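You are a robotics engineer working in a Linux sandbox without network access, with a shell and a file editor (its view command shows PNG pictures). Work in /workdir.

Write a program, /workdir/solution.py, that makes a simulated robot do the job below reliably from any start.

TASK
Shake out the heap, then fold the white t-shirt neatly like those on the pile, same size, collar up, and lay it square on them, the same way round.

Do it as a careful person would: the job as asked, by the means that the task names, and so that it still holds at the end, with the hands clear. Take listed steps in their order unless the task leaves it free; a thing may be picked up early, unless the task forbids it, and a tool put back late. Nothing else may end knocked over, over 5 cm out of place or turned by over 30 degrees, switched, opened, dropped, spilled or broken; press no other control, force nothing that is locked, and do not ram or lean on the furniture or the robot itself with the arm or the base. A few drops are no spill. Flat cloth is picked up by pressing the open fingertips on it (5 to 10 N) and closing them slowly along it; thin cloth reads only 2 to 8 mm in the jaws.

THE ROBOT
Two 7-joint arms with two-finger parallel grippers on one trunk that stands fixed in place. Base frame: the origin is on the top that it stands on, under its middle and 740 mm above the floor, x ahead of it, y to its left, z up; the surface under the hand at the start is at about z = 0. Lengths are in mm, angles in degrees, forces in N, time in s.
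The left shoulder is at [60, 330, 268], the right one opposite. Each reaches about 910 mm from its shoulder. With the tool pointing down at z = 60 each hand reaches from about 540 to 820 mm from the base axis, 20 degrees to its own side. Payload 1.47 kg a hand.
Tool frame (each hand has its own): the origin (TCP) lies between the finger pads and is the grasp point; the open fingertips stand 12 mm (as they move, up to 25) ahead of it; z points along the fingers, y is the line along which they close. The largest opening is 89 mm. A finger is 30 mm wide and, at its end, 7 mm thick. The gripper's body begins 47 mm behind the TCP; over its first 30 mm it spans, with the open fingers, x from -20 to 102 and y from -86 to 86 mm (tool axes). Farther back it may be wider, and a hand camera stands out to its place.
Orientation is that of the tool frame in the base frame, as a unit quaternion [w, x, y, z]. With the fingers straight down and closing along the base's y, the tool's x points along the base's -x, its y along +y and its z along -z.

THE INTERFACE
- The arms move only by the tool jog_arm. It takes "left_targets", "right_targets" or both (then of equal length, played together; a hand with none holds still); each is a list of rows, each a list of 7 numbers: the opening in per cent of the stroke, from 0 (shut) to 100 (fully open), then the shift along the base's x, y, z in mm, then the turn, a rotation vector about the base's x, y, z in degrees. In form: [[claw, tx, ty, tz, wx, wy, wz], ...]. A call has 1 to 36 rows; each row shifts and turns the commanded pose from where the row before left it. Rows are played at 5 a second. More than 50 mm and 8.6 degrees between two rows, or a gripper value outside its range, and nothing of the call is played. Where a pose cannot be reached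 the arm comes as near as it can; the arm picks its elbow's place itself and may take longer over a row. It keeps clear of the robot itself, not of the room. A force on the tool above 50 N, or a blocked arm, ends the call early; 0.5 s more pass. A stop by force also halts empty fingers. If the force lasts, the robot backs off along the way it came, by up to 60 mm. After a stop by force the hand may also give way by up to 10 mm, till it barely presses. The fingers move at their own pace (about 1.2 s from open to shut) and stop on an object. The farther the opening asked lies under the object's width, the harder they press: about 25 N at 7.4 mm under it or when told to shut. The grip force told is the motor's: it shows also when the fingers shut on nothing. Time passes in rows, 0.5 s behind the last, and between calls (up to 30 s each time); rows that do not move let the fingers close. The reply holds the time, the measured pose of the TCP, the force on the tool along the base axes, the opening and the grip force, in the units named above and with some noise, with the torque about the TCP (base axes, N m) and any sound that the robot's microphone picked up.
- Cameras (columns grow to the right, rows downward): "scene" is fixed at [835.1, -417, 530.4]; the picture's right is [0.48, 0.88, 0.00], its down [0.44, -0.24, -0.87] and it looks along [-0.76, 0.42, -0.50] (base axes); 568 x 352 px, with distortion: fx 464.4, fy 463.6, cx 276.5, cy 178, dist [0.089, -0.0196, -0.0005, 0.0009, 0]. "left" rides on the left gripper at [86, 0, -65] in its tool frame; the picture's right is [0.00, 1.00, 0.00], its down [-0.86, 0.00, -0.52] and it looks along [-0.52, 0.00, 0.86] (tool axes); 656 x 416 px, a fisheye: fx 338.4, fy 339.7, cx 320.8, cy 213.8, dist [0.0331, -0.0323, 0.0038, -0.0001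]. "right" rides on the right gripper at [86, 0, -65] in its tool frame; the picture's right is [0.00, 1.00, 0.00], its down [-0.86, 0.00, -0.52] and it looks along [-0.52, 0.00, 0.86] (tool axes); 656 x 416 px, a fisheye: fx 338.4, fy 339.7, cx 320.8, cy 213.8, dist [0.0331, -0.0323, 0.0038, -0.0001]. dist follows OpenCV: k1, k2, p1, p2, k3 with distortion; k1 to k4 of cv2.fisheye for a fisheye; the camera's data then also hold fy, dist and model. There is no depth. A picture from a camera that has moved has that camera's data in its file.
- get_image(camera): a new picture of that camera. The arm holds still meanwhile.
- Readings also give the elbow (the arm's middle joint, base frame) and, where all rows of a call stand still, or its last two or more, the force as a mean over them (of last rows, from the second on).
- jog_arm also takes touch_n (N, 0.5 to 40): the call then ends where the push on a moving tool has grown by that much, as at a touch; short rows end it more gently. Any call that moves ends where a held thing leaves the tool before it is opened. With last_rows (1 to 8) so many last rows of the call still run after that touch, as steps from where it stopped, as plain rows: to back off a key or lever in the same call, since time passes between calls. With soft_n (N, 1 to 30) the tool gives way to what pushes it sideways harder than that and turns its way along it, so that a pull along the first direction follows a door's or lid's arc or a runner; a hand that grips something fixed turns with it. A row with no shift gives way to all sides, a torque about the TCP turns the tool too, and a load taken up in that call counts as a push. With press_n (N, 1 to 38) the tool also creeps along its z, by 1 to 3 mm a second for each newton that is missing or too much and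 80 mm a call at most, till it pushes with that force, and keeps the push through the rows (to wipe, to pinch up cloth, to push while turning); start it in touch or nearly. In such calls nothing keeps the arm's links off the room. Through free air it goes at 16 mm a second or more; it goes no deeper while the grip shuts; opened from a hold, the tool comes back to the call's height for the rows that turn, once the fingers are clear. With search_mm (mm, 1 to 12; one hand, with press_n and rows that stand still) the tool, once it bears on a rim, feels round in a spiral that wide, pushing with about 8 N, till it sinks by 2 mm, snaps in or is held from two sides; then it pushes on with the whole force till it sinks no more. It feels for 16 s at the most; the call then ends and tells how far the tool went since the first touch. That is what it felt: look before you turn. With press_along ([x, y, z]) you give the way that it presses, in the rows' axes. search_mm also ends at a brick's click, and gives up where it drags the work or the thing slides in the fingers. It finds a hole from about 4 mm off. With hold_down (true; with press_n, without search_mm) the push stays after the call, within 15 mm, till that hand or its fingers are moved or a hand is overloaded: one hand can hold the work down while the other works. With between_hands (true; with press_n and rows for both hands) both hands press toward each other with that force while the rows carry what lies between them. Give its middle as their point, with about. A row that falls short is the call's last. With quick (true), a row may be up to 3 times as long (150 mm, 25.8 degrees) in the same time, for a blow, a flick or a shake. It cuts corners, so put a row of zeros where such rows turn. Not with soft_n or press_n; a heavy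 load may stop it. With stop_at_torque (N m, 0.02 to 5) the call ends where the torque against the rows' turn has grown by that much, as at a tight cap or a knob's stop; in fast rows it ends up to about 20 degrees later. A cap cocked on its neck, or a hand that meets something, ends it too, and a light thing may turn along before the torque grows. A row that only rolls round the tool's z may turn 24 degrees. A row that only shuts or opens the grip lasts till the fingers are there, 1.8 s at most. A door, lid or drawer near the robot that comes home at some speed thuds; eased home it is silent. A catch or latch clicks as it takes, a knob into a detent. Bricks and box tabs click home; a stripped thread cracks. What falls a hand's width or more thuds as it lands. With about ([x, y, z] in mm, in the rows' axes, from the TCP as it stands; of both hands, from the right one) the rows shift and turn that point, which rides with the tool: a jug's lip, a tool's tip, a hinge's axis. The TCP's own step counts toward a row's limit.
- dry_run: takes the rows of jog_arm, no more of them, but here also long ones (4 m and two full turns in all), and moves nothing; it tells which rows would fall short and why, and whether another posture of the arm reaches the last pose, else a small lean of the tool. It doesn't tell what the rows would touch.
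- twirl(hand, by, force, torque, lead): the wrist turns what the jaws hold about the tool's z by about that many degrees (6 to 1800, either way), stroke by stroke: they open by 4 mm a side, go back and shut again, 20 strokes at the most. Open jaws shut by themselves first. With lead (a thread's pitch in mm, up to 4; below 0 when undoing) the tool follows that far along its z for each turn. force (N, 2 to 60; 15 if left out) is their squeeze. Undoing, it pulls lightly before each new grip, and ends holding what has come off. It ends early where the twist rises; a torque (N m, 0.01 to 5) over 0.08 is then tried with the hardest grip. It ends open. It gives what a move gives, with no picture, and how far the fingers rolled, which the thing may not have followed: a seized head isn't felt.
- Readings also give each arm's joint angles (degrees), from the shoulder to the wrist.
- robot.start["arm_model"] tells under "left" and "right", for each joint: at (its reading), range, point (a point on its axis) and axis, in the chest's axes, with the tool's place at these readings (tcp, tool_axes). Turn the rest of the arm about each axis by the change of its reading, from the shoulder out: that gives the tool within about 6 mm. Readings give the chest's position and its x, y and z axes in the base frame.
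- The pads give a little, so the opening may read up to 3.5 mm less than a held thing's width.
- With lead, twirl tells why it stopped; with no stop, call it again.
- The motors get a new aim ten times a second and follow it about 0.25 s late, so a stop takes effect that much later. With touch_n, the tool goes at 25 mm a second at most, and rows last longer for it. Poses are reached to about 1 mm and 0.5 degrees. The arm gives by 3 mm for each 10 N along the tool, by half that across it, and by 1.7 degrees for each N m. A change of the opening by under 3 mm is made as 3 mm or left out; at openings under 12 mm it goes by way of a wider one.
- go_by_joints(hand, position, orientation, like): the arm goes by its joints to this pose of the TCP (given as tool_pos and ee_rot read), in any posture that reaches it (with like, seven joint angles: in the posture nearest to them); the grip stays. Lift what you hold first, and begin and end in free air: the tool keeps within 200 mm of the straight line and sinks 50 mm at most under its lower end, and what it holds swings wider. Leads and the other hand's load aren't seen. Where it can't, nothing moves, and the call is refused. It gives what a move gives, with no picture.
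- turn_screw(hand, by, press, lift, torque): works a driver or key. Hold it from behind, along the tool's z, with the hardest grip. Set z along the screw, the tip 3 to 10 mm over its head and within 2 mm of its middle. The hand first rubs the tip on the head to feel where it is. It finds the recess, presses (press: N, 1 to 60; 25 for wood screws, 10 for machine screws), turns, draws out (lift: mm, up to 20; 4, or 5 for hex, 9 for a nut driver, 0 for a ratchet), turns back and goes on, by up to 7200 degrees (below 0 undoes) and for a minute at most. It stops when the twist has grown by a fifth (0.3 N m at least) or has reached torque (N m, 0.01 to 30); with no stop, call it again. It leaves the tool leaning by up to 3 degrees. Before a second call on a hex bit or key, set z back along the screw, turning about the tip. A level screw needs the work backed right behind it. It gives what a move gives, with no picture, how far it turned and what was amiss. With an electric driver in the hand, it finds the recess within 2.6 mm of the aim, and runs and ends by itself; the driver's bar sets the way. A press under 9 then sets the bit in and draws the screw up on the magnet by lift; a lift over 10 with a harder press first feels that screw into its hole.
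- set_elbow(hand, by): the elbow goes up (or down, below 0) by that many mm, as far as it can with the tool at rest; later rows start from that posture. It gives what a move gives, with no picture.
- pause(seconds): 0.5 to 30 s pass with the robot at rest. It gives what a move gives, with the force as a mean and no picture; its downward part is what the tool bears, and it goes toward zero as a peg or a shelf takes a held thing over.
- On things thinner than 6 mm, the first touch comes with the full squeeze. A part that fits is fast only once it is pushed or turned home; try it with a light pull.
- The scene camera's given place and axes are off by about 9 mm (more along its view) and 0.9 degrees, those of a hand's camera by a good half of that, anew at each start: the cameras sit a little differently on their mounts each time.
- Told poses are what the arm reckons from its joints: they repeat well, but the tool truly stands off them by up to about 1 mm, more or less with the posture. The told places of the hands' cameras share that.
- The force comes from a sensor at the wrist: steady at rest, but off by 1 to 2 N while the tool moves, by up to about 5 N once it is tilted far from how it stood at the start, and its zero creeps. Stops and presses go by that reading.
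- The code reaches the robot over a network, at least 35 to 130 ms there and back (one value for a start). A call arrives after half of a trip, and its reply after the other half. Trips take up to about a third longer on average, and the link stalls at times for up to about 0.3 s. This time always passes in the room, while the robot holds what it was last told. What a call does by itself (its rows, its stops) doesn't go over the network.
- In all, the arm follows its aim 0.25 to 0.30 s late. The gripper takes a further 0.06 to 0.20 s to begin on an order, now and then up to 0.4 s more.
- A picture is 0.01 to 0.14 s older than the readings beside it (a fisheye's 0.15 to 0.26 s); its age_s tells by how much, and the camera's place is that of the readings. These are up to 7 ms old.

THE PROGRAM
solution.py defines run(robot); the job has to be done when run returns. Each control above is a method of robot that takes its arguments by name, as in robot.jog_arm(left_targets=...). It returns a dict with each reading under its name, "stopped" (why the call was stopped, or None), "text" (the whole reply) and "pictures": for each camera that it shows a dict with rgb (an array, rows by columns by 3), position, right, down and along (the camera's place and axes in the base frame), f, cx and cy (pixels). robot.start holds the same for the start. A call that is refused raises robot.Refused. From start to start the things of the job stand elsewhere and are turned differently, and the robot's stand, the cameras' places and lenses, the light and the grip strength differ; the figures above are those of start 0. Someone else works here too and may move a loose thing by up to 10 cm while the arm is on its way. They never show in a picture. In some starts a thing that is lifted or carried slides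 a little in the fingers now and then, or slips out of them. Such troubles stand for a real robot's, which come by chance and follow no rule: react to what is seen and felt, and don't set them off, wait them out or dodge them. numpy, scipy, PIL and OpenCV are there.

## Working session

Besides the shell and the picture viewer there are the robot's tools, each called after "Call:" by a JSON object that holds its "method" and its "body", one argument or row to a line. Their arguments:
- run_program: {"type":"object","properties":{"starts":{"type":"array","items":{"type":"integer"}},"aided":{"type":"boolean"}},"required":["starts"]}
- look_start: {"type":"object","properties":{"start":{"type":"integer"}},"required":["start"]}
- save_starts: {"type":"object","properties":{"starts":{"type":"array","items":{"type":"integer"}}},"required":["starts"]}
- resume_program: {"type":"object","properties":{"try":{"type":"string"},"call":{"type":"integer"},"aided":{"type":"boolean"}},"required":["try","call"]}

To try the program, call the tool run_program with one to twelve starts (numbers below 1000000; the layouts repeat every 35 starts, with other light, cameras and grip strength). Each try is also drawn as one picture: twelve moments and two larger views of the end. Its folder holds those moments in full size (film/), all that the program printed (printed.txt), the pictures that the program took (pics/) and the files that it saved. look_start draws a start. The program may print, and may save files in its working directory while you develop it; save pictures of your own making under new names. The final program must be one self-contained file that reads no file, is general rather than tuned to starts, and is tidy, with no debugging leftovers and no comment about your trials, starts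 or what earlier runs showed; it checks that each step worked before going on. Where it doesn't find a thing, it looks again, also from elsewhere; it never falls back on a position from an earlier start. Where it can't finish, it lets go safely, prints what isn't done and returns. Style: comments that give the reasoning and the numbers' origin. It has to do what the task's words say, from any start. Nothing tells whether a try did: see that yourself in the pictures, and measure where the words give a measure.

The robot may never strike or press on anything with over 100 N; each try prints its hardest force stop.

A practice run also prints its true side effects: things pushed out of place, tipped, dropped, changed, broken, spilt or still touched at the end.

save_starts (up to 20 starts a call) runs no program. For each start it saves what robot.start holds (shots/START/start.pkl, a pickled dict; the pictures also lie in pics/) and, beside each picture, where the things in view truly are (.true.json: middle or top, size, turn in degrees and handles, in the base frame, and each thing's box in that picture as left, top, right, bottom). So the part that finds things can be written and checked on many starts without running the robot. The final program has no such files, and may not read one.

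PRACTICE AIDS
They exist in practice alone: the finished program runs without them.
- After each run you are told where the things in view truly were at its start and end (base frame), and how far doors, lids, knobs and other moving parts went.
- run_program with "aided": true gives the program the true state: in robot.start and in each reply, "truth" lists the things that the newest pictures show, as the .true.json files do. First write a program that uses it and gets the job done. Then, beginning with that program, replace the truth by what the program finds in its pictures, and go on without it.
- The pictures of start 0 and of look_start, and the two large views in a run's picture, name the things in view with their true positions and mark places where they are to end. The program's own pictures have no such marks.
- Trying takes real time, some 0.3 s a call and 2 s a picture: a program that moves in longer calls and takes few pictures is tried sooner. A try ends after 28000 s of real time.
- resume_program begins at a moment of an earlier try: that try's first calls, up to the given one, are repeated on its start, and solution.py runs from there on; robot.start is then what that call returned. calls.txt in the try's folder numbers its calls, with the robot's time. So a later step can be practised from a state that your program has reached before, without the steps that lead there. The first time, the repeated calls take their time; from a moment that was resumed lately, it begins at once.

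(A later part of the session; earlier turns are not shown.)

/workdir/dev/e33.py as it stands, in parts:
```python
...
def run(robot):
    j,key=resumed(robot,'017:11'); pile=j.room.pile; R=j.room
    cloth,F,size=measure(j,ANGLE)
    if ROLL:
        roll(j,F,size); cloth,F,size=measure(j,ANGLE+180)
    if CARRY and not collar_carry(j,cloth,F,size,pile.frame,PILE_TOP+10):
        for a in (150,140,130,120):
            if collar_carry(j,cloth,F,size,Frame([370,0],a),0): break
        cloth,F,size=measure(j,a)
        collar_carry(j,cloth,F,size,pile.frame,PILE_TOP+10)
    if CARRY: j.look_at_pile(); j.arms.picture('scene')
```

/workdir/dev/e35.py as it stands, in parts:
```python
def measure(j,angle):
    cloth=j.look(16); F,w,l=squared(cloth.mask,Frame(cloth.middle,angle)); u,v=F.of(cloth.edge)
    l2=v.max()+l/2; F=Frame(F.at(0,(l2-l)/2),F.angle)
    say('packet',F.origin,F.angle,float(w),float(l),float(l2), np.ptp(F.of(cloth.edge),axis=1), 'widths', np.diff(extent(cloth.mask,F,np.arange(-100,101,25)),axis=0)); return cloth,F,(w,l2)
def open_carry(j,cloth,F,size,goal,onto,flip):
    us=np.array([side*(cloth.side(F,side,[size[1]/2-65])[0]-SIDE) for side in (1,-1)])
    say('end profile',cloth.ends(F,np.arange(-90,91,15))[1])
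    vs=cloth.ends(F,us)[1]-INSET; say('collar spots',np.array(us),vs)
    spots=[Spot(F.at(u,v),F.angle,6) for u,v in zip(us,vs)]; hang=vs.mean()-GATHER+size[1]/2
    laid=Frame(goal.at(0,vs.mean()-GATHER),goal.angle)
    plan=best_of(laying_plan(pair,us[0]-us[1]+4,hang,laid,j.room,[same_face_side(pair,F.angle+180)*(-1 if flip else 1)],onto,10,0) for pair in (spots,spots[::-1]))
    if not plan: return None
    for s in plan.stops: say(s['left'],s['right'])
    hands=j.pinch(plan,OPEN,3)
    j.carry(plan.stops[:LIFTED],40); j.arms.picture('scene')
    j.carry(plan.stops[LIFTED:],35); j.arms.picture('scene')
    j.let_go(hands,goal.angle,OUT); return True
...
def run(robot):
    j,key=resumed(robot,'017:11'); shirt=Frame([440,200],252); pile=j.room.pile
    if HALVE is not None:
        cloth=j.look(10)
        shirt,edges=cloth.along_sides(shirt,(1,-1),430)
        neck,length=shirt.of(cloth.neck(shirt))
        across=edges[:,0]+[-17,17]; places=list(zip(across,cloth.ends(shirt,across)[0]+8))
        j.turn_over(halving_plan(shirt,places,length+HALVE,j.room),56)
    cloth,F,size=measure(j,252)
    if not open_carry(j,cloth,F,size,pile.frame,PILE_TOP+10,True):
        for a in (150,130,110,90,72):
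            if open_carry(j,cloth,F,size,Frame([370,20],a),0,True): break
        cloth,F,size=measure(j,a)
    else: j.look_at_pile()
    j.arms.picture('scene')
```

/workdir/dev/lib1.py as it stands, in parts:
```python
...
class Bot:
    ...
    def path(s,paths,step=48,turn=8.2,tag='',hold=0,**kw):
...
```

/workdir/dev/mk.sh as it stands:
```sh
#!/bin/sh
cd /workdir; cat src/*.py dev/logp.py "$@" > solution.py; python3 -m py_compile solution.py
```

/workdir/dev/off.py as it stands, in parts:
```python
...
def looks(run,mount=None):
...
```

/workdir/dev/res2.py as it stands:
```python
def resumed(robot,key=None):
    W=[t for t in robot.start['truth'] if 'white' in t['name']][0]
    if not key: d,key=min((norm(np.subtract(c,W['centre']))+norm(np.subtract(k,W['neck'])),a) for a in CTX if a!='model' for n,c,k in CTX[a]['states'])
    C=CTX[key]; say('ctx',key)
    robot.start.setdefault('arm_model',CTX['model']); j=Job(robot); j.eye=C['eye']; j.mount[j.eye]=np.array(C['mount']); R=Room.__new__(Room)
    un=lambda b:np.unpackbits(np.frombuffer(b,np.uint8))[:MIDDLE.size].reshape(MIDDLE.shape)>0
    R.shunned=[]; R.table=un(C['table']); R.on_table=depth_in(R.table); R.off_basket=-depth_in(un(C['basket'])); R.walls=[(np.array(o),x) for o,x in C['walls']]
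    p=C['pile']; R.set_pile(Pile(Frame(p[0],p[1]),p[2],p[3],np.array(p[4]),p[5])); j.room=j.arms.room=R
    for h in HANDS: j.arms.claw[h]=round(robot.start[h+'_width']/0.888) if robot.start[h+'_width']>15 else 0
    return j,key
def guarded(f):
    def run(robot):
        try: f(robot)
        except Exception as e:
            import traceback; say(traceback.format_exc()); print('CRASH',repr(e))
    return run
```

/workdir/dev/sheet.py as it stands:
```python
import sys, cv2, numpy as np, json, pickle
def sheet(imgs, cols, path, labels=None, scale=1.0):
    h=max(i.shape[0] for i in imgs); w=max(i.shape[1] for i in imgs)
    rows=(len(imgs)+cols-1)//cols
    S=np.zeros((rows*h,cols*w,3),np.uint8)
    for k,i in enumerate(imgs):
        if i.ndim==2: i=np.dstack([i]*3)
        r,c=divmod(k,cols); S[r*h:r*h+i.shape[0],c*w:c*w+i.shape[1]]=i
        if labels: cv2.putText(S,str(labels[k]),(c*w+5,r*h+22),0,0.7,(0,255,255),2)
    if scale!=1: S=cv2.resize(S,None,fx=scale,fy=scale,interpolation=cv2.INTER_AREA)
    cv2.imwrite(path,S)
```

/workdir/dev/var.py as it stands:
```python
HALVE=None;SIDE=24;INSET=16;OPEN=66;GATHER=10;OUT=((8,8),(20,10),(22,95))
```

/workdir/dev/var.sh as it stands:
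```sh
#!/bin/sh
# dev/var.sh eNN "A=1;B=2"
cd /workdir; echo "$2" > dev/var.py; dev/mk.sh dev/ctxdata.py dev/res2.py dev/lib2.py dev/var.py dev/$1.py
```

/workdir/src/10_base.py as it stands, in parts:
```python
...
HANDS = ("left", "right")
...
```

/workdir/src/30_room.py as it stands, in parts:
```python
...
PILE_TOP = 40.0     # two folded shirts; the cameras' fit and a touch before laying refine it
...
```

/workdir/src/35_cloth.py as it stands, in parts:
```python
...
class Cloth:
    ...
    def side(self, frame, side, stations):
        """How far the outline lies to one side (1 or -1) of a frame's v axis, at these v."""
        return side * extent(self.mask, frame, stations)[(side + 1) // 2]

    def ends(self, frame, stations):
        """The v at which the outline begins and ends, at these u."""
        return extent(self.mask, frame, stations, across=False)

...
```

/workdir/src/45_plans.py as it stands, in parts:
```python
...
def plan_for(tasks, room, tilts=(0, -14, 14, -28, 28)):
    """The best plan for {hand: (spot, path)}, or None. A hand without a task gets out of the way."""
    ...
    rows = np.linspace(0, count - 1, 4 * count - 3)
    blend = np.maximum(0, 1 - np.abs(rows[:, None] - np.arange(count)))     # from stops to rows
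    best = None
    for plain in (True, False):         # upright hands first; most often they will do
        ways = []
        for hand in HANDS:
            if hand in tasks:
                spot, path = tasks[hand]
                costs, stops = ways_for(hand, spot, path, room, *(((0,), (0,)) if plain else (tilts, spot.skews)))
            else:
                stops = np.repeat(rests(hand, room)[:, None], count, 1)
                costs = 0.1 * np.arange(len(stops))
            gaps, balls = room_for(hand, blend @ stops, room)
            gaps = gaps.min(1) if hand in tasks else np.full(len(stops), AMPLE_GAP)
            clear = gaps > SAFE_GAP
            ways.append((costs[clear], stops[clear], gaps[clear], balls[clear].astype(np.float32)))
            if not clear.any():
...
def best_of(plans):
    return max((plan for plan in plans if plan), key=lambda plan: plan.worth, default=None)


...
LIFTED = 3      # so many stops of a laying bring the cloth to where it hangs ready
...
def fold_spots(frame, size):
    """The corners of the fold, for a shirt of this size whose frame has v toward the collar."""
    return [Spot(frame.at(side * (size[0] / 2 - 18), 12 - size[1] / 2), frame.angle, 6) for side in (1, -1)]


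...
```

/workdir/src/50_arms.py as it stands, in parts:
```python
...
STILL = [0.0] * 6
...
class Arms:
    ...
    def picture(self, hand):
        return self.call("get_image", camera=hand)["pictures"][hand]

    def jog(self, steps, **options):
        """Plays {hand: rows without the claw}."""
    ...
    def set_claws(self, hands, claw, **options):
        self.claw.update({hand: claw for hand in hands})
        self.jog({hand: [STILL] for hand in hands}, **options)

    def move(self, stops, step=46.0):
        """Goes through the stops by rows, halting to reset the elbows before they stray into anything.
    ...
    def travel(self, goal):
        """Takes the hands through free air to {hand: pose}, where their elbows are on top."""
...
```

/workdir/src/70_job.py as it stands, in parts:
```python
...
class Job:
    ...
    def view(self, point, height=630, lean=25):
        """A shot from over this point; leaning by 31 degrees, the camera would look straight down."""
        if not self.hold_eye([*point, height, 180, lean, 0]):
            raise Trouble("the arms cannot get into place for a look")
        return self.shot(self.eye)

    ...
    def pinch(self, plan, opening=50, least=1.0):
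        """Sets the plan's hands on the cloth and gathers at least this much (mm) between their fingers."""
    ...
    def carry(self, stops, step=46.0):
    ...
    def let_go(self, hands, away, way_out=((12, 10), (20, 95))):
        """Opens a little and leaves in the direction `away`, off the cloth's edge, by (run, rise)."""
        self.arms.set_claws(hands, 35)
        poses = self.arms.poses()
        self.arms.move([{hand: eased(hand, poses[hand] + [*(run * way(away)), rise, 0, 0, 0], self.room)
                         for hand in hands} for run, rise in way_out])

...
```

View /workdir/out/a.png

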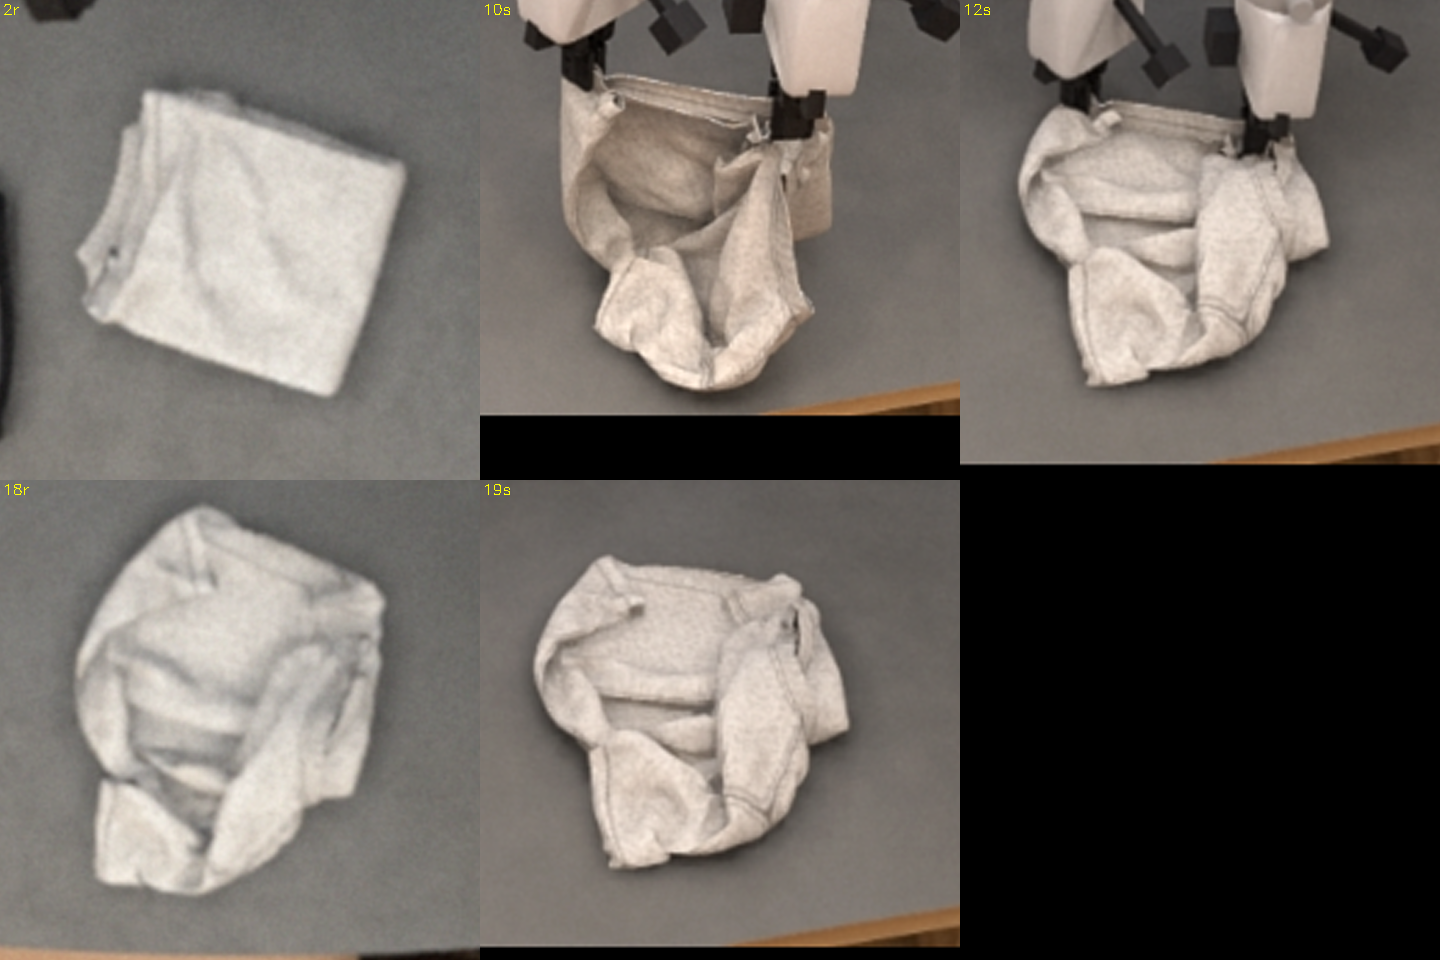

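```bash
cd /workdir; export OMP_NUM_THREADS=1 OPENBLAS_NUM_THREADS=1; sed -i 's/spots=\[Spot(F.at(u,v),F.angle,6) for u,v in zip(us,vs)\]; hang/spots=[Spot(F.at(u,v),F.angle,6,(0,),DIP) for u,v in zip(us,vs)]; hang/; s/for a in (150,130,110,90,72):/for a in ANGLES:/; s/    if not plan: return None/    say("plan",goal.angle,plan and float(plan.worth))\n    if not plan: return None/' dev/e35.py
sed -i 's/costs, stops = ways_for(hand, spot, path, room, \*(((0,), (0,)) if plain else (tilts, spot.skews)))/costs, stops = ways_for(hand, spot, path, room, *(((0,), (0,)) if plain else (tilts, spot.skews)))/' src/45_plans.py
dev/var.sh e35 "HALVE=None;SIDE=19;INSET=14;OPEN=70;GATHER=10;DIP=20;ANGLES=(90,72,60);OUT=((8,8),(20,10),(22,95))"
```

```text
(no output)
```

Call:
{"method": "resume_program", "body": {
  "try": "041_start11",
  "call": 142,
  "aided": true
}}

```text
start 11: the program ran to its end; ended at 295 s after 4 calls; force stops 0; side effects: none; picture: runs/046_start11/film.png
truly, at the start (base frame, mm): white t-shirt middle [386.0, -70.0, 36.0], its own corners (two of the hem, then the upper outer ends) [[399.0, -139.0, 2.0], [369.0, -94.0, 2.0], [384.0, 38.0, 1.0], [463.0, -97.0, 11.0]], the middle of its top edge [393.0, -32.0, 40.0], 16% lying open; folded grey t-shirt middle [406.0, -427.0, 31.0], turned 95.0 degrees; folded black t-shirt middle [404.0, -422.0, 10.0], turned 92.0 degrees
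truly, at the end (base frame, mm): white t-shirt middle [337.0, -111.0, 13.0], its own corners (two of the hem, then the upper outer ends) [[272.0, -203.0, 18.0], [353.0, -230.0, 20.0], [398.0, -139.0, 9.0], [325.0, -157.0, 12.0]], the middle of its top edge [303.0, -231.0, 2.0], 27% lying open
```

```bash
cd /workdir; export OMP_NUM_THREADS=1 OPENBLAS_NUM_THREADS=1; cut -c1-200 runs/046_start11/log.txt | grep -v go_by; python3 dev/pics.py - right,scene 400
```

```text
ctx 017:11
2 t=294 pic right own [272,-203,18] [353,-230,20] [398,-139,9] [325,-157,12] neck [303,-231,2] top 43.0
packet [333,-117] 252.52 199.0 233.0 242.83 [209,245] widths [198,196,198,198,202,196,208,197,171]
end profile [111,109,110,116,111,111,110,110,113,117,119,104,93]
collar spots [81,-84] [81,100]
plan 184.26 None
end profile [111,109,110,116,111,111,110,110,113,117,119,104,93]
collar spots [81,-84] [81,100]
plan 90.0 None
end profile [111,109,110,116,111,111,110,110,113,117,119,104,93]
collar spots [81,-84] [81,100]
plan 72.0 None
end profile [111,109,110,116,111,111,110,110,113,117,119,104,93]
collar spots [81,-84] [81,100]
plan 60.0 None
3 t=294 pic right own [272,-203,18] [353,-230,20] [398,-139,9] [325,-157,12] neck [303,-231,2] top 43.0
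packet [334,-112] 72.09 200.0 234.0 235.33 [211,244] widths [193,194,208,197,201,200,198,197,200]
4 t=294 pic scene own [272,-203,18] [353,-230,20] [398,-139,9] [325,-157,12] neck [303,-231,2] top 43.0
{'white': ([337.0, -111.0, 13.0], None, 43.0)}
```

View /workdir/out/a.png

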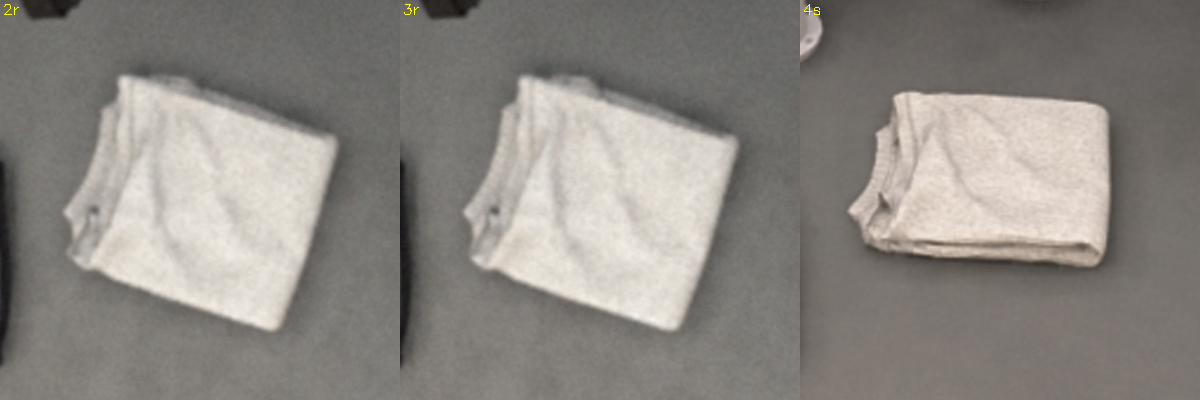

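```bash
cd /workdir; export OMP_NUM_THREADS=1 OPENBLAS_NUM_THREADS=1; python3 - <<'E'
s=open('dev/e35.py').read()
s=s.replace("    cloth,F,size=measure(j,252)\n","""    cloth,F,size=measure(j,ANGLE)
    if DRAG:
        spots=fold_spots(F,size); paths=[[[*(s.point-d*F.along),z,0,0,0,1] for d,z in ((10,50),(DRAG-20,50),(DRAG,35))] for s in spots]
        plan=best_of(plan_for(dict(zip(hands,zip(spots,paths))),j.room) for hands in (HANDS,HANDS[::-1]))
        hands=j.pinch(plan,66,4); j.carry(plan.stops,40); j.let_go(hands,F.angle+180,((12,6),(25,8),(28,95)))
        cloth,F,size=measure(j,ANGLE)
""")
open('dev/e35.py','w').write(s)
E
dev/var.sh e35 "HALVE=None;ANGLE=252;DRAG=220;SIDE=19;INSET=14;OPEN=70;GATHER=10;DIP=20;ANGLES=(90,72,60);OUT=((8,8),(20,10),(22,95))"
```

```text
(no output)
```

Call:
{"method": "resume_program", "body": {
  "try": "041_start11",
  "call": 142,
  "aided": true
}}

```text
start 11: the program ran to its end; ended at 352 s after 32 calls; force stops 0; side effects: none; picture: runs/047_start11/film.png
truly, at the start (base frame, mm): white t-shirt middle [386.0, -70.0, 36.0], its own corners (two of the hem, then the upper outer ends) [[399.0, -139.0, 2.0], [369.0, -94.0, 2.0], [384.0, 38.0, 1.0], [463.0, -97.0, 11.0]], the middle of its top edge [393.0, -32.0, 40.0], 16% lying open; folded grey t-shirt middle [406.0, -427.0, 31.0], turned 95.0 degrees; folded black t-shirt middle [404.0, -422.0, 10.0], turned 92.0 degrees
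truly, at the end (base frame, mm): white t-shirt middle [362.0, 11.0, 14.0], its own corners (two of the hem, then the upper outer ends) [[377.0, 120.0, 11.0], [451.0, 97.0, 23.0], [423.0, -21.0, 11.0], [349.0, 9.0, 12.0]], the middle of its top edge [408.0, 106.0, 27.0], 27% lying open
```

```bash
cd /workdir; export OMP_NUM_THREADS=1 OPENBLAS_NUM_THREADS=1; cut -c1-200 runs/047_start11/log.txt | grep -v go_by; python3 dev/pics.py - right,scene 400
```

```text
ctx 017:11
2 t=294 pic right own [272,-203,18] [353,-230,20] [398,-139,9] [325,-157,12] neck [303,-231,2] top 43.0
packet [332,-117] 252.43 200.0 233.0 242.27 [210,244] widths [198,196,197,200,203,197,209,196,171]
  pinch 17.4 ('l', [444, -37, 48, 162, 0, 0]) ('r', [287, 12, 48, 162, 13, -4])
5 [7] t=301 pinch L[444,-37,136,162,0,0] w58.8 F[0,1,0] e2 R[287,12,136,162,14,-4] w58.8 F[0,0,0] e5 
6 [10] t=302 pinch L[443,-38,49,162,0,0] w58.8 F[-1,0,0] e3 R[287,12,48,162,13,-5] w58.8 F[0,0,0] e2 
7 [20] t=304 pinch<_run_code L[444,-37,31,162,0,0] w58.8 F[-1,0,3] e4 R[287,13,30,162,13,-5] w58.8 F[1,0,3] e2 
8 [31] t=306 pinch L[444,-39,33,162,0,0] w7.5 F[-3,0,7] e4 R[289,13,33,162,13,-4] w6.9 F[1,0,7] e2 
9 [53] t=308 carry L[510,173,34,162,0,0] w7.5 F[-2,0,6] e5 R[353,222,35,163,13,-5] w6.3 F[0,-1,6] e6 
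10 [68] t=311 let_go L[510,174,35,162,0,0] w31.2 F[0,1,2] e5 R[353,223,37,163,13,-5] w31.2 F[0,0,0] e6 
11 [75] t=313 let_go L[518,199,126,162,0,0] w31.5 F[0,0,0] e3 R[360,247,127,163,13,-5] w31.2 F[0,0,0] e6 
14 [78] t=320 hold_eye<view L[380,330,519,180,5,0] w31.5 F[-1,0,0] e1 R[300,0,630,180,29,5] w88.8 F[0,0,0] e1 
15 t=320 pic right own [348,27,17] [436,2,25] [472,84,10] [398,66,15] neck [379,-12,2] top 43.0
packet [408,104] 256.0 201.0 244.0 252.89 [206,255] widths [197,195,197,201,202,204,199,204,175]
end profile [98,109,121,119,118,116,116,117,121,125,116,110,96]
collar spots [82,-83] [90,88]
plan 184.26 None
end profile [98,109,121,119,118,116,116,117,121,125,116,110,96]
collar spots [82,-83] [90,88]
plan 90.0 None
end profile [98,109,121,119,118,116,116,117,121,125,116,110,96]
collar spots [82,-83] [90,88]
plan 72.0 6.77
[306,39,150,-14,5,19] [465,-3,150,166,-9,23]
[278,-23,245,-16,2,10] [436,-69,245,164,-4,11]
[249,-84,245,-17,0,0] [406,-135,245,163,0,0]
[247,-84,245,-17,0,0] [408,-136,245,163,0,0]
[269,-17,185,-17,0,0] [430,-69,185,163,0,0]
[285,33,122,-17,0,0] [446,-19,122,163,0,0]
[300,78,65,-17,0,0] [461,26,65,163,0,0]
[314,121,31,-17,0,0] [475,69,31,163,0,0]
  pinch 6.77 ('l', [306, 39, 48, -14, 5, 19]) ('r', [465, -3, 48, 166, -9, 23])
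18 [83] t=328 pinch<open_carry L[306,39,136,-14,5,19] w62.4 F[0,0,0] e1 R[466,-3,136,166,-9,23] w62.1 F[0,0,0] e2 
19 [85] t=329 pinch<open_carry L[306,39,48,-14,5,19] w62.4 F[0,0,0] e13 R[465,-3,48,166,-9,23] w62.1 F[0,0,0] e4 
20 [93] t=331 pinch<open_carry L[306,37,31,-14,5,19] w63.6 F[-2,-1,5] e15 R[465,-3,35,166,-9,22] w62.7 F[-3,-2,7] e4 
21 [109] t=334 pinch<open_carry L[308,40,30,-13,5,20] w8.1 F[1,3,9] e16 R[466,-2,32,166,-8,23] w6.0 F[1,0,7] e4 
22 [127] t=336 carry<open_carry L[247,-85,243,-18,0,0] w5.7 F[0,1,0] e5 R[405,-137,242,163,0,0] w5.7 F[0,0,0] e2 
23 t=336 pic scene own [296,-102,227] [372,-132,226] [386,-131,119] [326,-108,148] neck [326,-123,226] top 242.0
24 [147] t=339 carry<open_carry L[316,119,34,-17,0,-1] w6.0 F[-1,-2,8] e1 R[477,71,37,163,0,0] w5.7 F[-1,-2,9] e15 
25 t=339 pic scene own [367,113,15] [452,77,33] [426,-20,11] [349,9,11] neck [399,85,27] top 40.0
26 [167] t=342 let_go<open_carry L[317,119,37,-17,0,-1] w30.9 F[0,1,0] e1 R[478,73,40,163,0,0] w30.3 F[0,1,1] e16 
27 [177] t=344 let_go<open_carry L[321,143,126,-17,0,0] w30.9 F[0,1,0] e14 R[482,90,126,163,0,0] w30.9 F[0,0,0] e13 
30 [183] t=352 hold_eye<view L[380,330,519,180,5,0] w30.9 F[-1,0,0] e0 R[300,1,630,180,29,5] w88.5 F[0,0,0] e1 
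31 t=352 pic right own [377,120,11] [451,97,23] [423,-21,11] [349,9,12] neck [408,106,27] top 47.0
packet [363,33] 68.9 219.0 226.0 233.95 [221,236] widths [209,220,220,220,219,214,211,199,125]
32 t=352 pic scene own [377,120,11] [451,97,23] [423,-21,11] [349,9,12] neck [408,106,27] top 47.0
{'white': ([362.0, 11.0, 14.0], None, 47.0), 'black': ([404.0, -422.0, 10.0], 92.0, None), 'grey': ([406.0, -427.0, 31.0], 95.0, None)}
```

View /workdir/out/a.png

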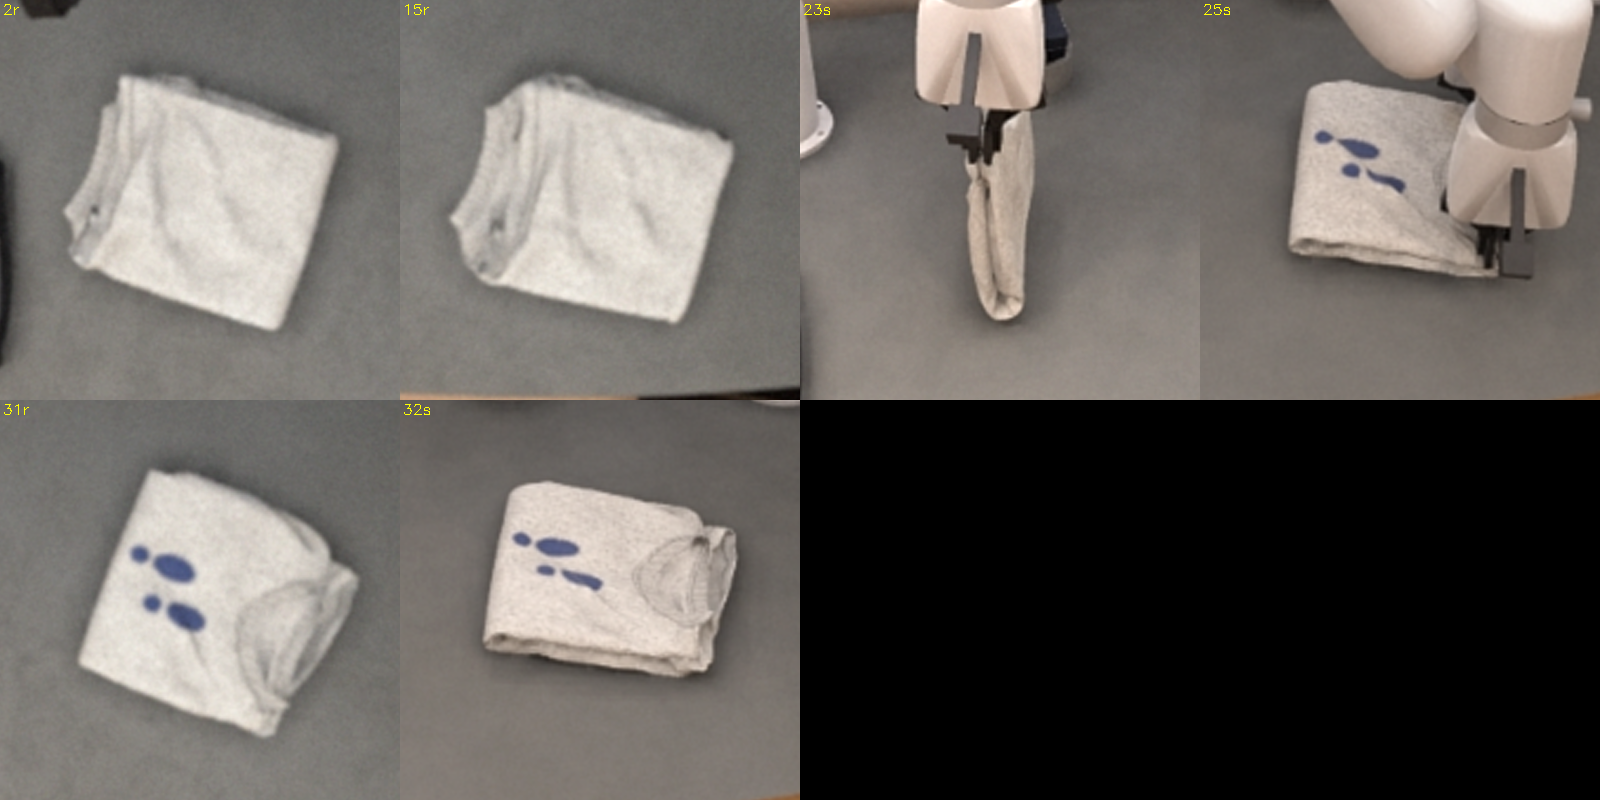

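```bash
cd /workdir; export OMP_NUM_THREADS=1 OPENBLAS_NUM_THREADS=1
sed -n '155,160p' runs/047_start11/calls.txt; cat dev/pics.py; python3 - <<'E'
import cv2,glob
fs=sorted(glob.glob('/workdir/runs/047_start11/pics/*.png')); print(fs)
import sys; sys.path.insert(0,'dev')
from sheet import sheet
a=cv2.imread(fs[-1]); b=cv2.imread(fs[-2]); 
import numpy as np
sheet([cv2.resize(a[170:352,300:540],None,fx=3.2,fy=3.2,interpolation=cv2.INTER_CUBIC),cv2.resize(b[110:292,170:410],None,fx=3.2,fy=3.2,interpolation=cv2.INTER_CUBIC)],2,'out/a.png')
E
```

```text
155 317.6 s go_by_joints
156 320.1 s jog_arm
157 320.2 s get_image
158 324.2 s go_by_joints
159 326.2 s go_by_joints
160 327.6 s jog_arm
import sys; sys.path.insert(0,'/workdir/dev')
from off import *
from fin import local,marks
# all pictures of a run, each cropped about the shirt's true centre
run=sorted(glob.glob('/workdir/runs/*'))[-1] if len(sys.argv)<2 or sys.argv[1]=='-' else glob.glob(f'/workdir/runs/{sys.argv[1]}*')[0]
L=looks(run); cams=sys.argv[2].split(',') if len(sys.argv)>2 else ['left','right','scene']; ims=[]; N=int(sys.argv[3]) if len(sys.argv)>3 else 240
for l in L:
    if l['cam'] not in cams: continue
    p=load(l['file']); c=np.array(l['truth']['white']['centre'],float); q=np.array([p['right'],p['down'],p['along']])@(c-p['position']); r=np.hypot(*q[:2]); t=np.arctan2(r,q[2])
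    at=np.array([p['cx'],p['cy']])+p['f']*q[:2]/r*(np.tan(t) if l['cam']=='scene' else t); half=p['f']*200/np.linalg.norm(q)
    im=cv2.imread(l['file']); k=N/2/half*(1 if l['cam']=='scene' else -1); im=cv2.warpAffine(im,np.array([[k,0,N/2-k*at[0]],[0,k,N/2-k*at[1]]]),(N,N),flags=cv2.INTER_CUBIC).astype(float)
    im=np.clip(im*min(1.8,230/np.percentile(im,99)),0,255).astype(np.uint8).copy(); cv2.putText(im,str(l['n'])+l['cam'][0],(2,14),0,.5,(0,255,255),1); ims.append(im)
sheet(ims,min(len(ims),1600//N),'/workdir/out/a.png')
W=L[-1]['truth']; print({k:(v['centre'],v.get('yaw'),v.get('top_z')) for k,v in W.items()})
['/workdir/runs/047_start11/pics/179_right.png', '/workdir/runs/047_start11/pics/181_right.png', '/workdir/runs/047_start11/pics/195_right.png', '/workdir/runs/047_start11/pics/204_scene.png', '/workdir/runs/047_start11/pics/206_scene.png', '/workdir/runs/047_start11/pics/212_right.png', '/workdir/runs/047_start11/pics/213_scene.png']
```

View /workdir/out/a.png

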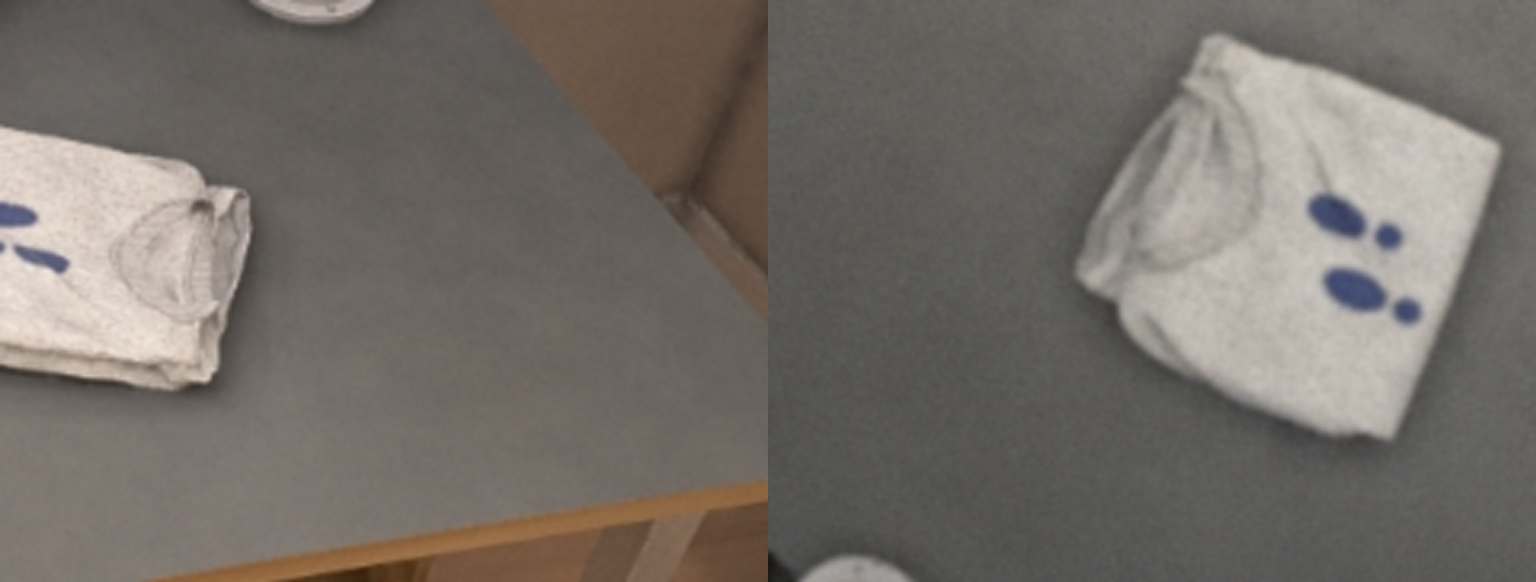

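```bash
cd /workdir; export OMP_NUM_THREADS=1 OPENBLAS_NUM_THREADS=1; python3 - <<'E'
s=open('dev/e35.py').read()
s=s.replace("us=np.array([side*(cloth.side(F,side,[size[1]/2-65])[0]-SIDE) for side in (1,-1)])","us=np.array([side*(size[0]/2-SIDE) for side in (1,-1)])")
s=s.replace("vs=cloth.ends(F,us)[1]-INSET;","vs=cloth.ends(F,us-12*np.sign(us))[1]-INSET;")
s=s.replace("    if not open_carry(j,cloth,F,size,pile.frame,PILE_TOP+10,True):","    if not PILE or not open_carry(j,cloth,F,size,pile.frame,PILE_TOP+10,True):")
s=s.replace("        cloth,F,size=measure(j,a)\n","        cloth,F,size=measure(j,a); j.view(F.origin-[40,0],420)\n")
open('dev/e35.py','w').write(s)
E
dev/var.sh e35 "PILE=0;HALVE=None;ANGLE=256;DRAG=0;SIDE=12;INSET=28;OPEN=80;GATHER=10;DIP=24;ANGLES=(76,60);OUT=((8,8),(20,10),(22,95))"
```

```text
(no output)
```

Call:
{"method": "resume_program", "body": {
  "try": "047_start11",
  "call": 157,
  "aided": true
}}

```text
start 11: the program ran to its end; ended at 354 s after 20 calls; force stops 0; side effects: none; picture: runs/048_start11/film.png
truly, at the start (base frame, mm): white t-shirt middle [386.0, -70.0, 36.0], its own corners (two of the hem, then the upper outer ends) [[399.0, -139.0, 2.0], [369.0, -94.0, 2.0], [384.0, 38.0, 1.0], [463.0, -97.0, 11.0]], the middle of its top edge [393.0, -32.0, 40.0], 16% lying open; folded grey t-shirt middle [406.0, -427.0, 31.0], turned 95.0 degrees; folded black t-shirt middle [404.0, -422.0, 10.0], turned 92.0 degrees
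truly, at the end (base frame, mm): white t-shirt middle [367.0, 0.0, 15.0], its own corners (two of the hem, then the upper outer ends) [[365.0, 119.0, 11.0], [440.0, 101.0, 18.0], [433.0, -16.0, 15.0], [355.0, -6.0, 6.0]], the middle of its top edge [388.0, 76.0, 34.0], 27% lying open
```

```bash
cd /workdir; export OMP_NUM_THREADS=1 OPENBLAS_NUM_THREADS=1; cut -c1-200 runs/048_start11/log.txt | grep -v 'go_by\|^\['; python3 dev/pics.py - right,scene 400
```

```text
ctx 017:11
1 t=320 pic right own [348,27,17] [436,2,25] [472,84,10] [398,66,15] neck [379,-12,2] top 43.0
packet [408,105] 255.51 199.0 244.0 252.92 [206,255] widths [196,194,195,199,202,204,199,203,176]
end profile [97,108,122,120,116,117,115,117,120,124,117,110,97]
collar spots [88,-88] [82,80]
plan 76.0 15.42
  pinch 15.42 ('l', [303, 49, 48, -14, 6, 23]) ('r', [472, 3, 48, 166, -8, 27])
4 [93] t=328 pinch<open_carry L[304,48,136,-14,6,23] w71.7 F[0,1,0] e2 R[473,4,136,166,-7,27] w70.8 F[0,0,0] e1 
5 [93] t=329 pinch<open_carry L[303,50,48,-14,6,23] w71.7 F[0,0,0] e12 R[473,3,49,166,-7,27] w70.8 F[0,0,0] e2 
6 [102] t=331 pinch<open_carry L[303,48,33,-15,6,23] w72.3 F[-2,0,4] e14 R[473,2,37,165,-7,27] w72.0 F[-2,-2,5] e3 
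7 [125] t=334 pinch<open_carry L[304,51,30,-14,6,23] w6.9 F[1,2,8] e14 R[472,5,33,166,-8,27] w6.9 F[0,1,6] e3 
8 [147] t=337 carry<open_carry L[252,-91,235,-14,0,0] w4.8 F[0,1,0] e3 R[422,-135,234,167,0,0] w6.0 F[0,0,0] e1 
9 t=337 pic scene own [302,-101,230] [386,-125,223] [402,-131,117] [338,-106,137] neck [331,-133,209] top 241.0
10 [167] t=340 carry<open_carry L[301,110,33,-14,0,0] w4.8 F[0,-1,4] e0 R[475,69,36,167,0,0] w6.3 F[-2,-3,11] e12 
11 t=340 pic scene own [350,103,34] [448,84,29] [437,-12,15] [355,-2,7] neck [385,70,22] top 49.0
12 [184] t=342 let_go<open_carry L[301,110,34,-14,0,0] w30.9 F[0,0,0] e1 R[475,70,39,167,0,0] w31.2 F[0,1,1] e12 
13 [195] t=344 let_go<open_carry L[305,130,126,-14,0,0] w30.9 F[-1,0,0] e3 R[479,88,126,167,0,0] w31.2 F[0,0,0] e10 
16 [199] t=352 hold_eye<view L[380,330,520,180,5,0] w30.9 F[-1,0,0] e3 R[300,0,630,180,29,5] w88.8 F[0,0,0] e1 
17 t=352 pic right own [365,119,11] [440,101,18] [433,-16,15] [355,-6,6] neck [388,76,34] top 54.0
packet [366,25] 78.36 218.0 229.0 239.93 [224,241] widths [210,217,222,222,218,218,210,195,181]
19 t=354 pic right own [365,119,11] [440,101,18] [433,-16,15] [355,-6,6] neck [388,76,34] top 54.0
20 t=354 pic scene own [365,119,11] [440,101,18] [433,-16,15] [355,-6,6] neck [388,76,34] top 54.0
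{'white': ([367.0, 0.0, 15.0], None, 54.0), 'black': ([404.0, -422.0, 10.0], 92.0, None), 'grey': ([406.0, -427.0, 31.0], 95.0, None)}
```

View /workdir/out/a.png

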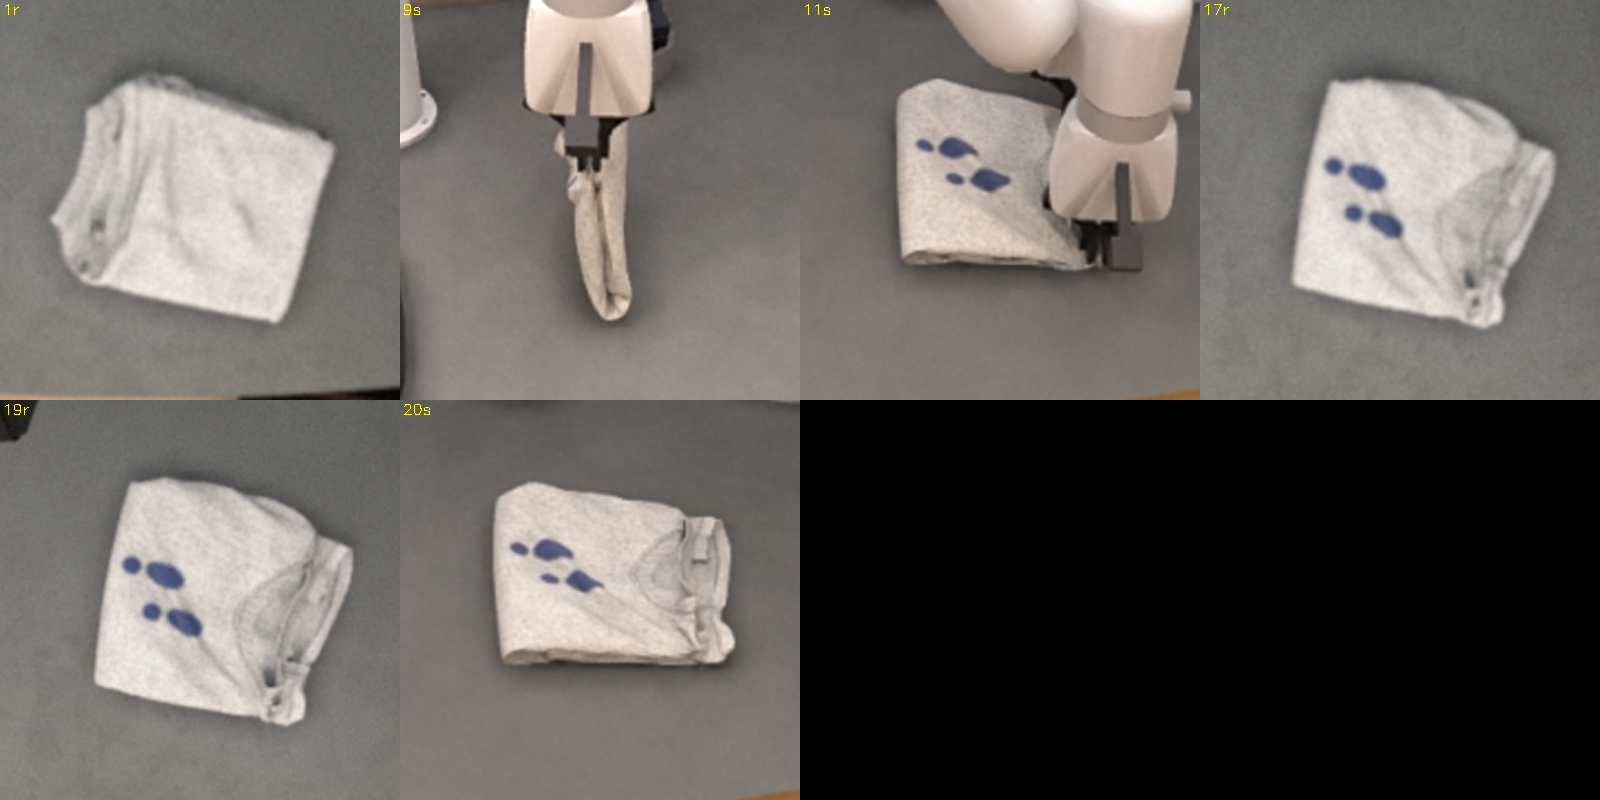

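```bash
cd /workdir; export OMP_NUM_THREADS=1 OPENBLAS_NUM_THREADS=1; python3 - <<'E'
s=open('dev/e35.py').read()
s=s.replace("    hands=j.pinch(plan,OPEN,3)\n    j.carry(plan.stops[:LIFTED],40); j.arms.picture('scene')","""    A=j.arms; hands=list(HANDS); A.travel(plan.over); A.set_claws(hands,OPEN); A.move([plan.start]); press=dict(press_n=PRESS,press_along=[0,0,-1])
    A.jog({h:[STILL]*7 for h in hands},**press)
    if WATCH: [A.picture(h) for h in hands]
    A.set_claws(hands,0,**press)
    if WATCH: [A.picture(h) for h in hands]
    j.carry(plan.stops[:LIFTED],40); j.arms.picture('scene')
    if WATCH: [A.picture(h) for h in hands]""")
open('dev/e35.py','w').write(s)
E
cat > dev/hand.py <<'E'
import sys; sys.path.insert(0,'/workdir/dev')
from off import *
run=sorted(glob.glob('/workdir/runs/*'))[-1] if len(sys.argv)<2 or sys.argv[1]=='-' else glob.glob(f'/workdir/runs/{sys.argv[1]}*')[0]
ims=[]
for l in looks(run):
    if l['cam']!='scene' and l['poses'][l['cam']][2]<330:
        im=cv2.imread(l['file'])[170:400,150:490].astype(float); im=np.clip(im*min(2,235/np.percentile(im,99)),0,255).astype(np.uint8)
        im=cv2.resize(im,None,fx=1.5,fy=1.5,interpolation=cv2.INTER_CUBIC); cv2.putText(im,str(l['n'])+l['cam'][0],(2,14),0,.5,(0,255,255),1); ims.append((l['cam'],im))
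ims=[i for c,i in sorted(ims,key=lambda k:k[0])]
sheet(ims,3,'/workdir/out/b.png')
E
dev/var.sh e35 "WATCH=1;PRESS=7;PILE=0;HALVE=None;ANGLE=256;DRAG=0;SIDE=16;INSET=20;OPEN=64;GATHER=10;DIP=10;ANGLES=(76,60);OUT=((8,8),(20,10),(22,95))"
```

```text
(no output)
```

Call:
{"method": "resume_program", "body": {
  "try": "047_start11",
  "call": 157,
  "aided": true
}}

```text
start 11: the program ran to its end; ended at 355 s after 27 calls; force stops 0; side effects: none; picture: runs/049_start11/film.png
truly, at the start (base frame, mm): white t-shirt middle [386.0, -70.0, 36.0], its own corners (two of the hem, then the upper outer ends) [[399.0, -139.0, 2.0], [369.0, -94.0, 2.0], [384.0, 38.0, 1.0], [463.0, -97.0, 11.0]], the middle of its top edge [393.0, -32.0, 40.0], 16% lying open; folded grey t-shirt middle [406.0, -427.0, 31.0], turned 95.0 degrees; folded black t-shirt middle [404.0, -422.0, 10.0], turned 92.0 degrees
truly, at the end (base frame, mm): white t-shirt middle [371.0, 29.0, 15.0], its own corners (two of the hem, then the upper outer ends) [[370.0, 134.0, 20.0], [453.0, 127.0, 13.0], [439.0, 17.0, 20.0], [354.0, 34.0, 5.0]], the middle of its top edge [393.0, 98.0, 31.0], 28% lying open
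```

```bash
cd /workdir; export OMP_NUM_THREADS=1 OPENBLAS_NUM_THREADS=1; cut -c1-200 runs/049_start11/log.txt | grep -v 'go_by\|^\[\|pic left'; python3 dev/hand.py; python3 dev/pics.py - scene 400
```

```text
ctx 017:11
1 t=320 pic right own [348,27,17] [436,2,25] [472,84,10] [398,66,15] neck [379,-12,2] top 43.0
packet [408,105] 255.4 200.0 244.0 252.69 [206,254] widths [197,193,196,199,203,204,200,202,174]
end profile [97,108,122,120,118,117,116,117,120,124,117,110,85]
collar spots [84,-84] [91,90]
plan 76.0 14.78
5 [8] t=329 open_carry L[304,38,136,-15,3,10] w56.4 F[0,0,0] e4 R[467,-5,136,165,3,9] w56.7 F[0,0,0] e0 
6 [11] t=330 open_carry L[305,39,48,-15,2,10] w56.4 F[0,0,0] e3 R[467,-5,48,165,2,10] w56.7 F[0,0,0] e2 
7 [22] t=332 open_carry<_run_code L[305,38,29,-15,3,10] w56.4 F[0,1,1] e5 R[466,-4,28,165,2,10] w57.3 F[0,0,1] e3 
9 t=332 pic right own [350,26,17] [435,-2,20] [472,84,10] [398,65,13] neck [379,-12,2] top 33.0
10 [47] t=335 open_carry L[306,38,32,-14,3,10] w7.2 F[1,2,7] e5 R[469,-2,33,166,3,10] w8.7 F[0,3,8] e3 
12 t=335 pic right own [352,26,24] [441,2,39] [469,67,10] [395,50,12] neck [382,2,15] top 39.0
13 [70] t=337 carry<open_carry L[254,-91,244,-14,0,0] w6.3 F[0,1,0] e2 R[415,-136,240,166,-1,0] w7.5 F[0,0,0] e3 
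14 t=337 pic scene own [300,-95,234] [389,-126,245] [396,-137,137] [334,-113,162] neck [329,-127,224] top 249.0
16 t=337 pic right own [300,-95,234] [389,-126,245] [398,-130,136] [335,-110,162] neck [329,-127,224] top 249.0
17 [99] t=340 carry<open_carry L[308,117,35,-14,0,-1] w6.9 F[0,-2,9] e0 R[475,79,36,166,0,0] w8.1 F[-2,-2,8] e4 
18 t=340 pic scene own [356,117,29] [452,89,44] [439,13,20] [353,31,5] neck [388,85,24] top 47.0
19 [124] t=343 let_go<open_carry L[309,116,37,-13,1,-1] w31.5 F[0,0,0] e1 R[475,81,39,166,0,0] w30.9 F[0,0,1] e4 
20 [133] t=345 let_go<open_carry L[311,141,126,-13,0,0] w31.5 F[0,0,0] e3 R[478,100,127,166,0,0] w30.9 F[0,0,0] e4 
23 [142] t=353 hold_eye<view L[380,329,520,180,5,0] w31.5 F[-1,0,0] e1 R[300,0,629,180,29,5] w88.8 F[0,0,0] e1 
24 t=353 pic right own [370,134,20] [453,127,13] [439,17,20] [354,34,5] neck [393,98,31] top 51.0
packet [368,45] 76.52 223.0 228.0 229.42 [232,231] widths [203,213,221,225,226,227,218,191,191]
26 t=355 pic right own [370,134,20] [453,127,13] [439,17,20] [354,34,5] neck [393,98,31] top 51.0
27 t=355 pic scene own [370,134,20] [453,127,13] [439,17,20] [354,34,5] neck [393,98,31] top 51.0
{'white': ([371.0, 29.0, 15.0], None, 51.0), 'black': ([404.0, -422.0, 10.0], 92.0, None), 'grey': ([406.0, -427.0, 31.0], 95.0, None)}
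```

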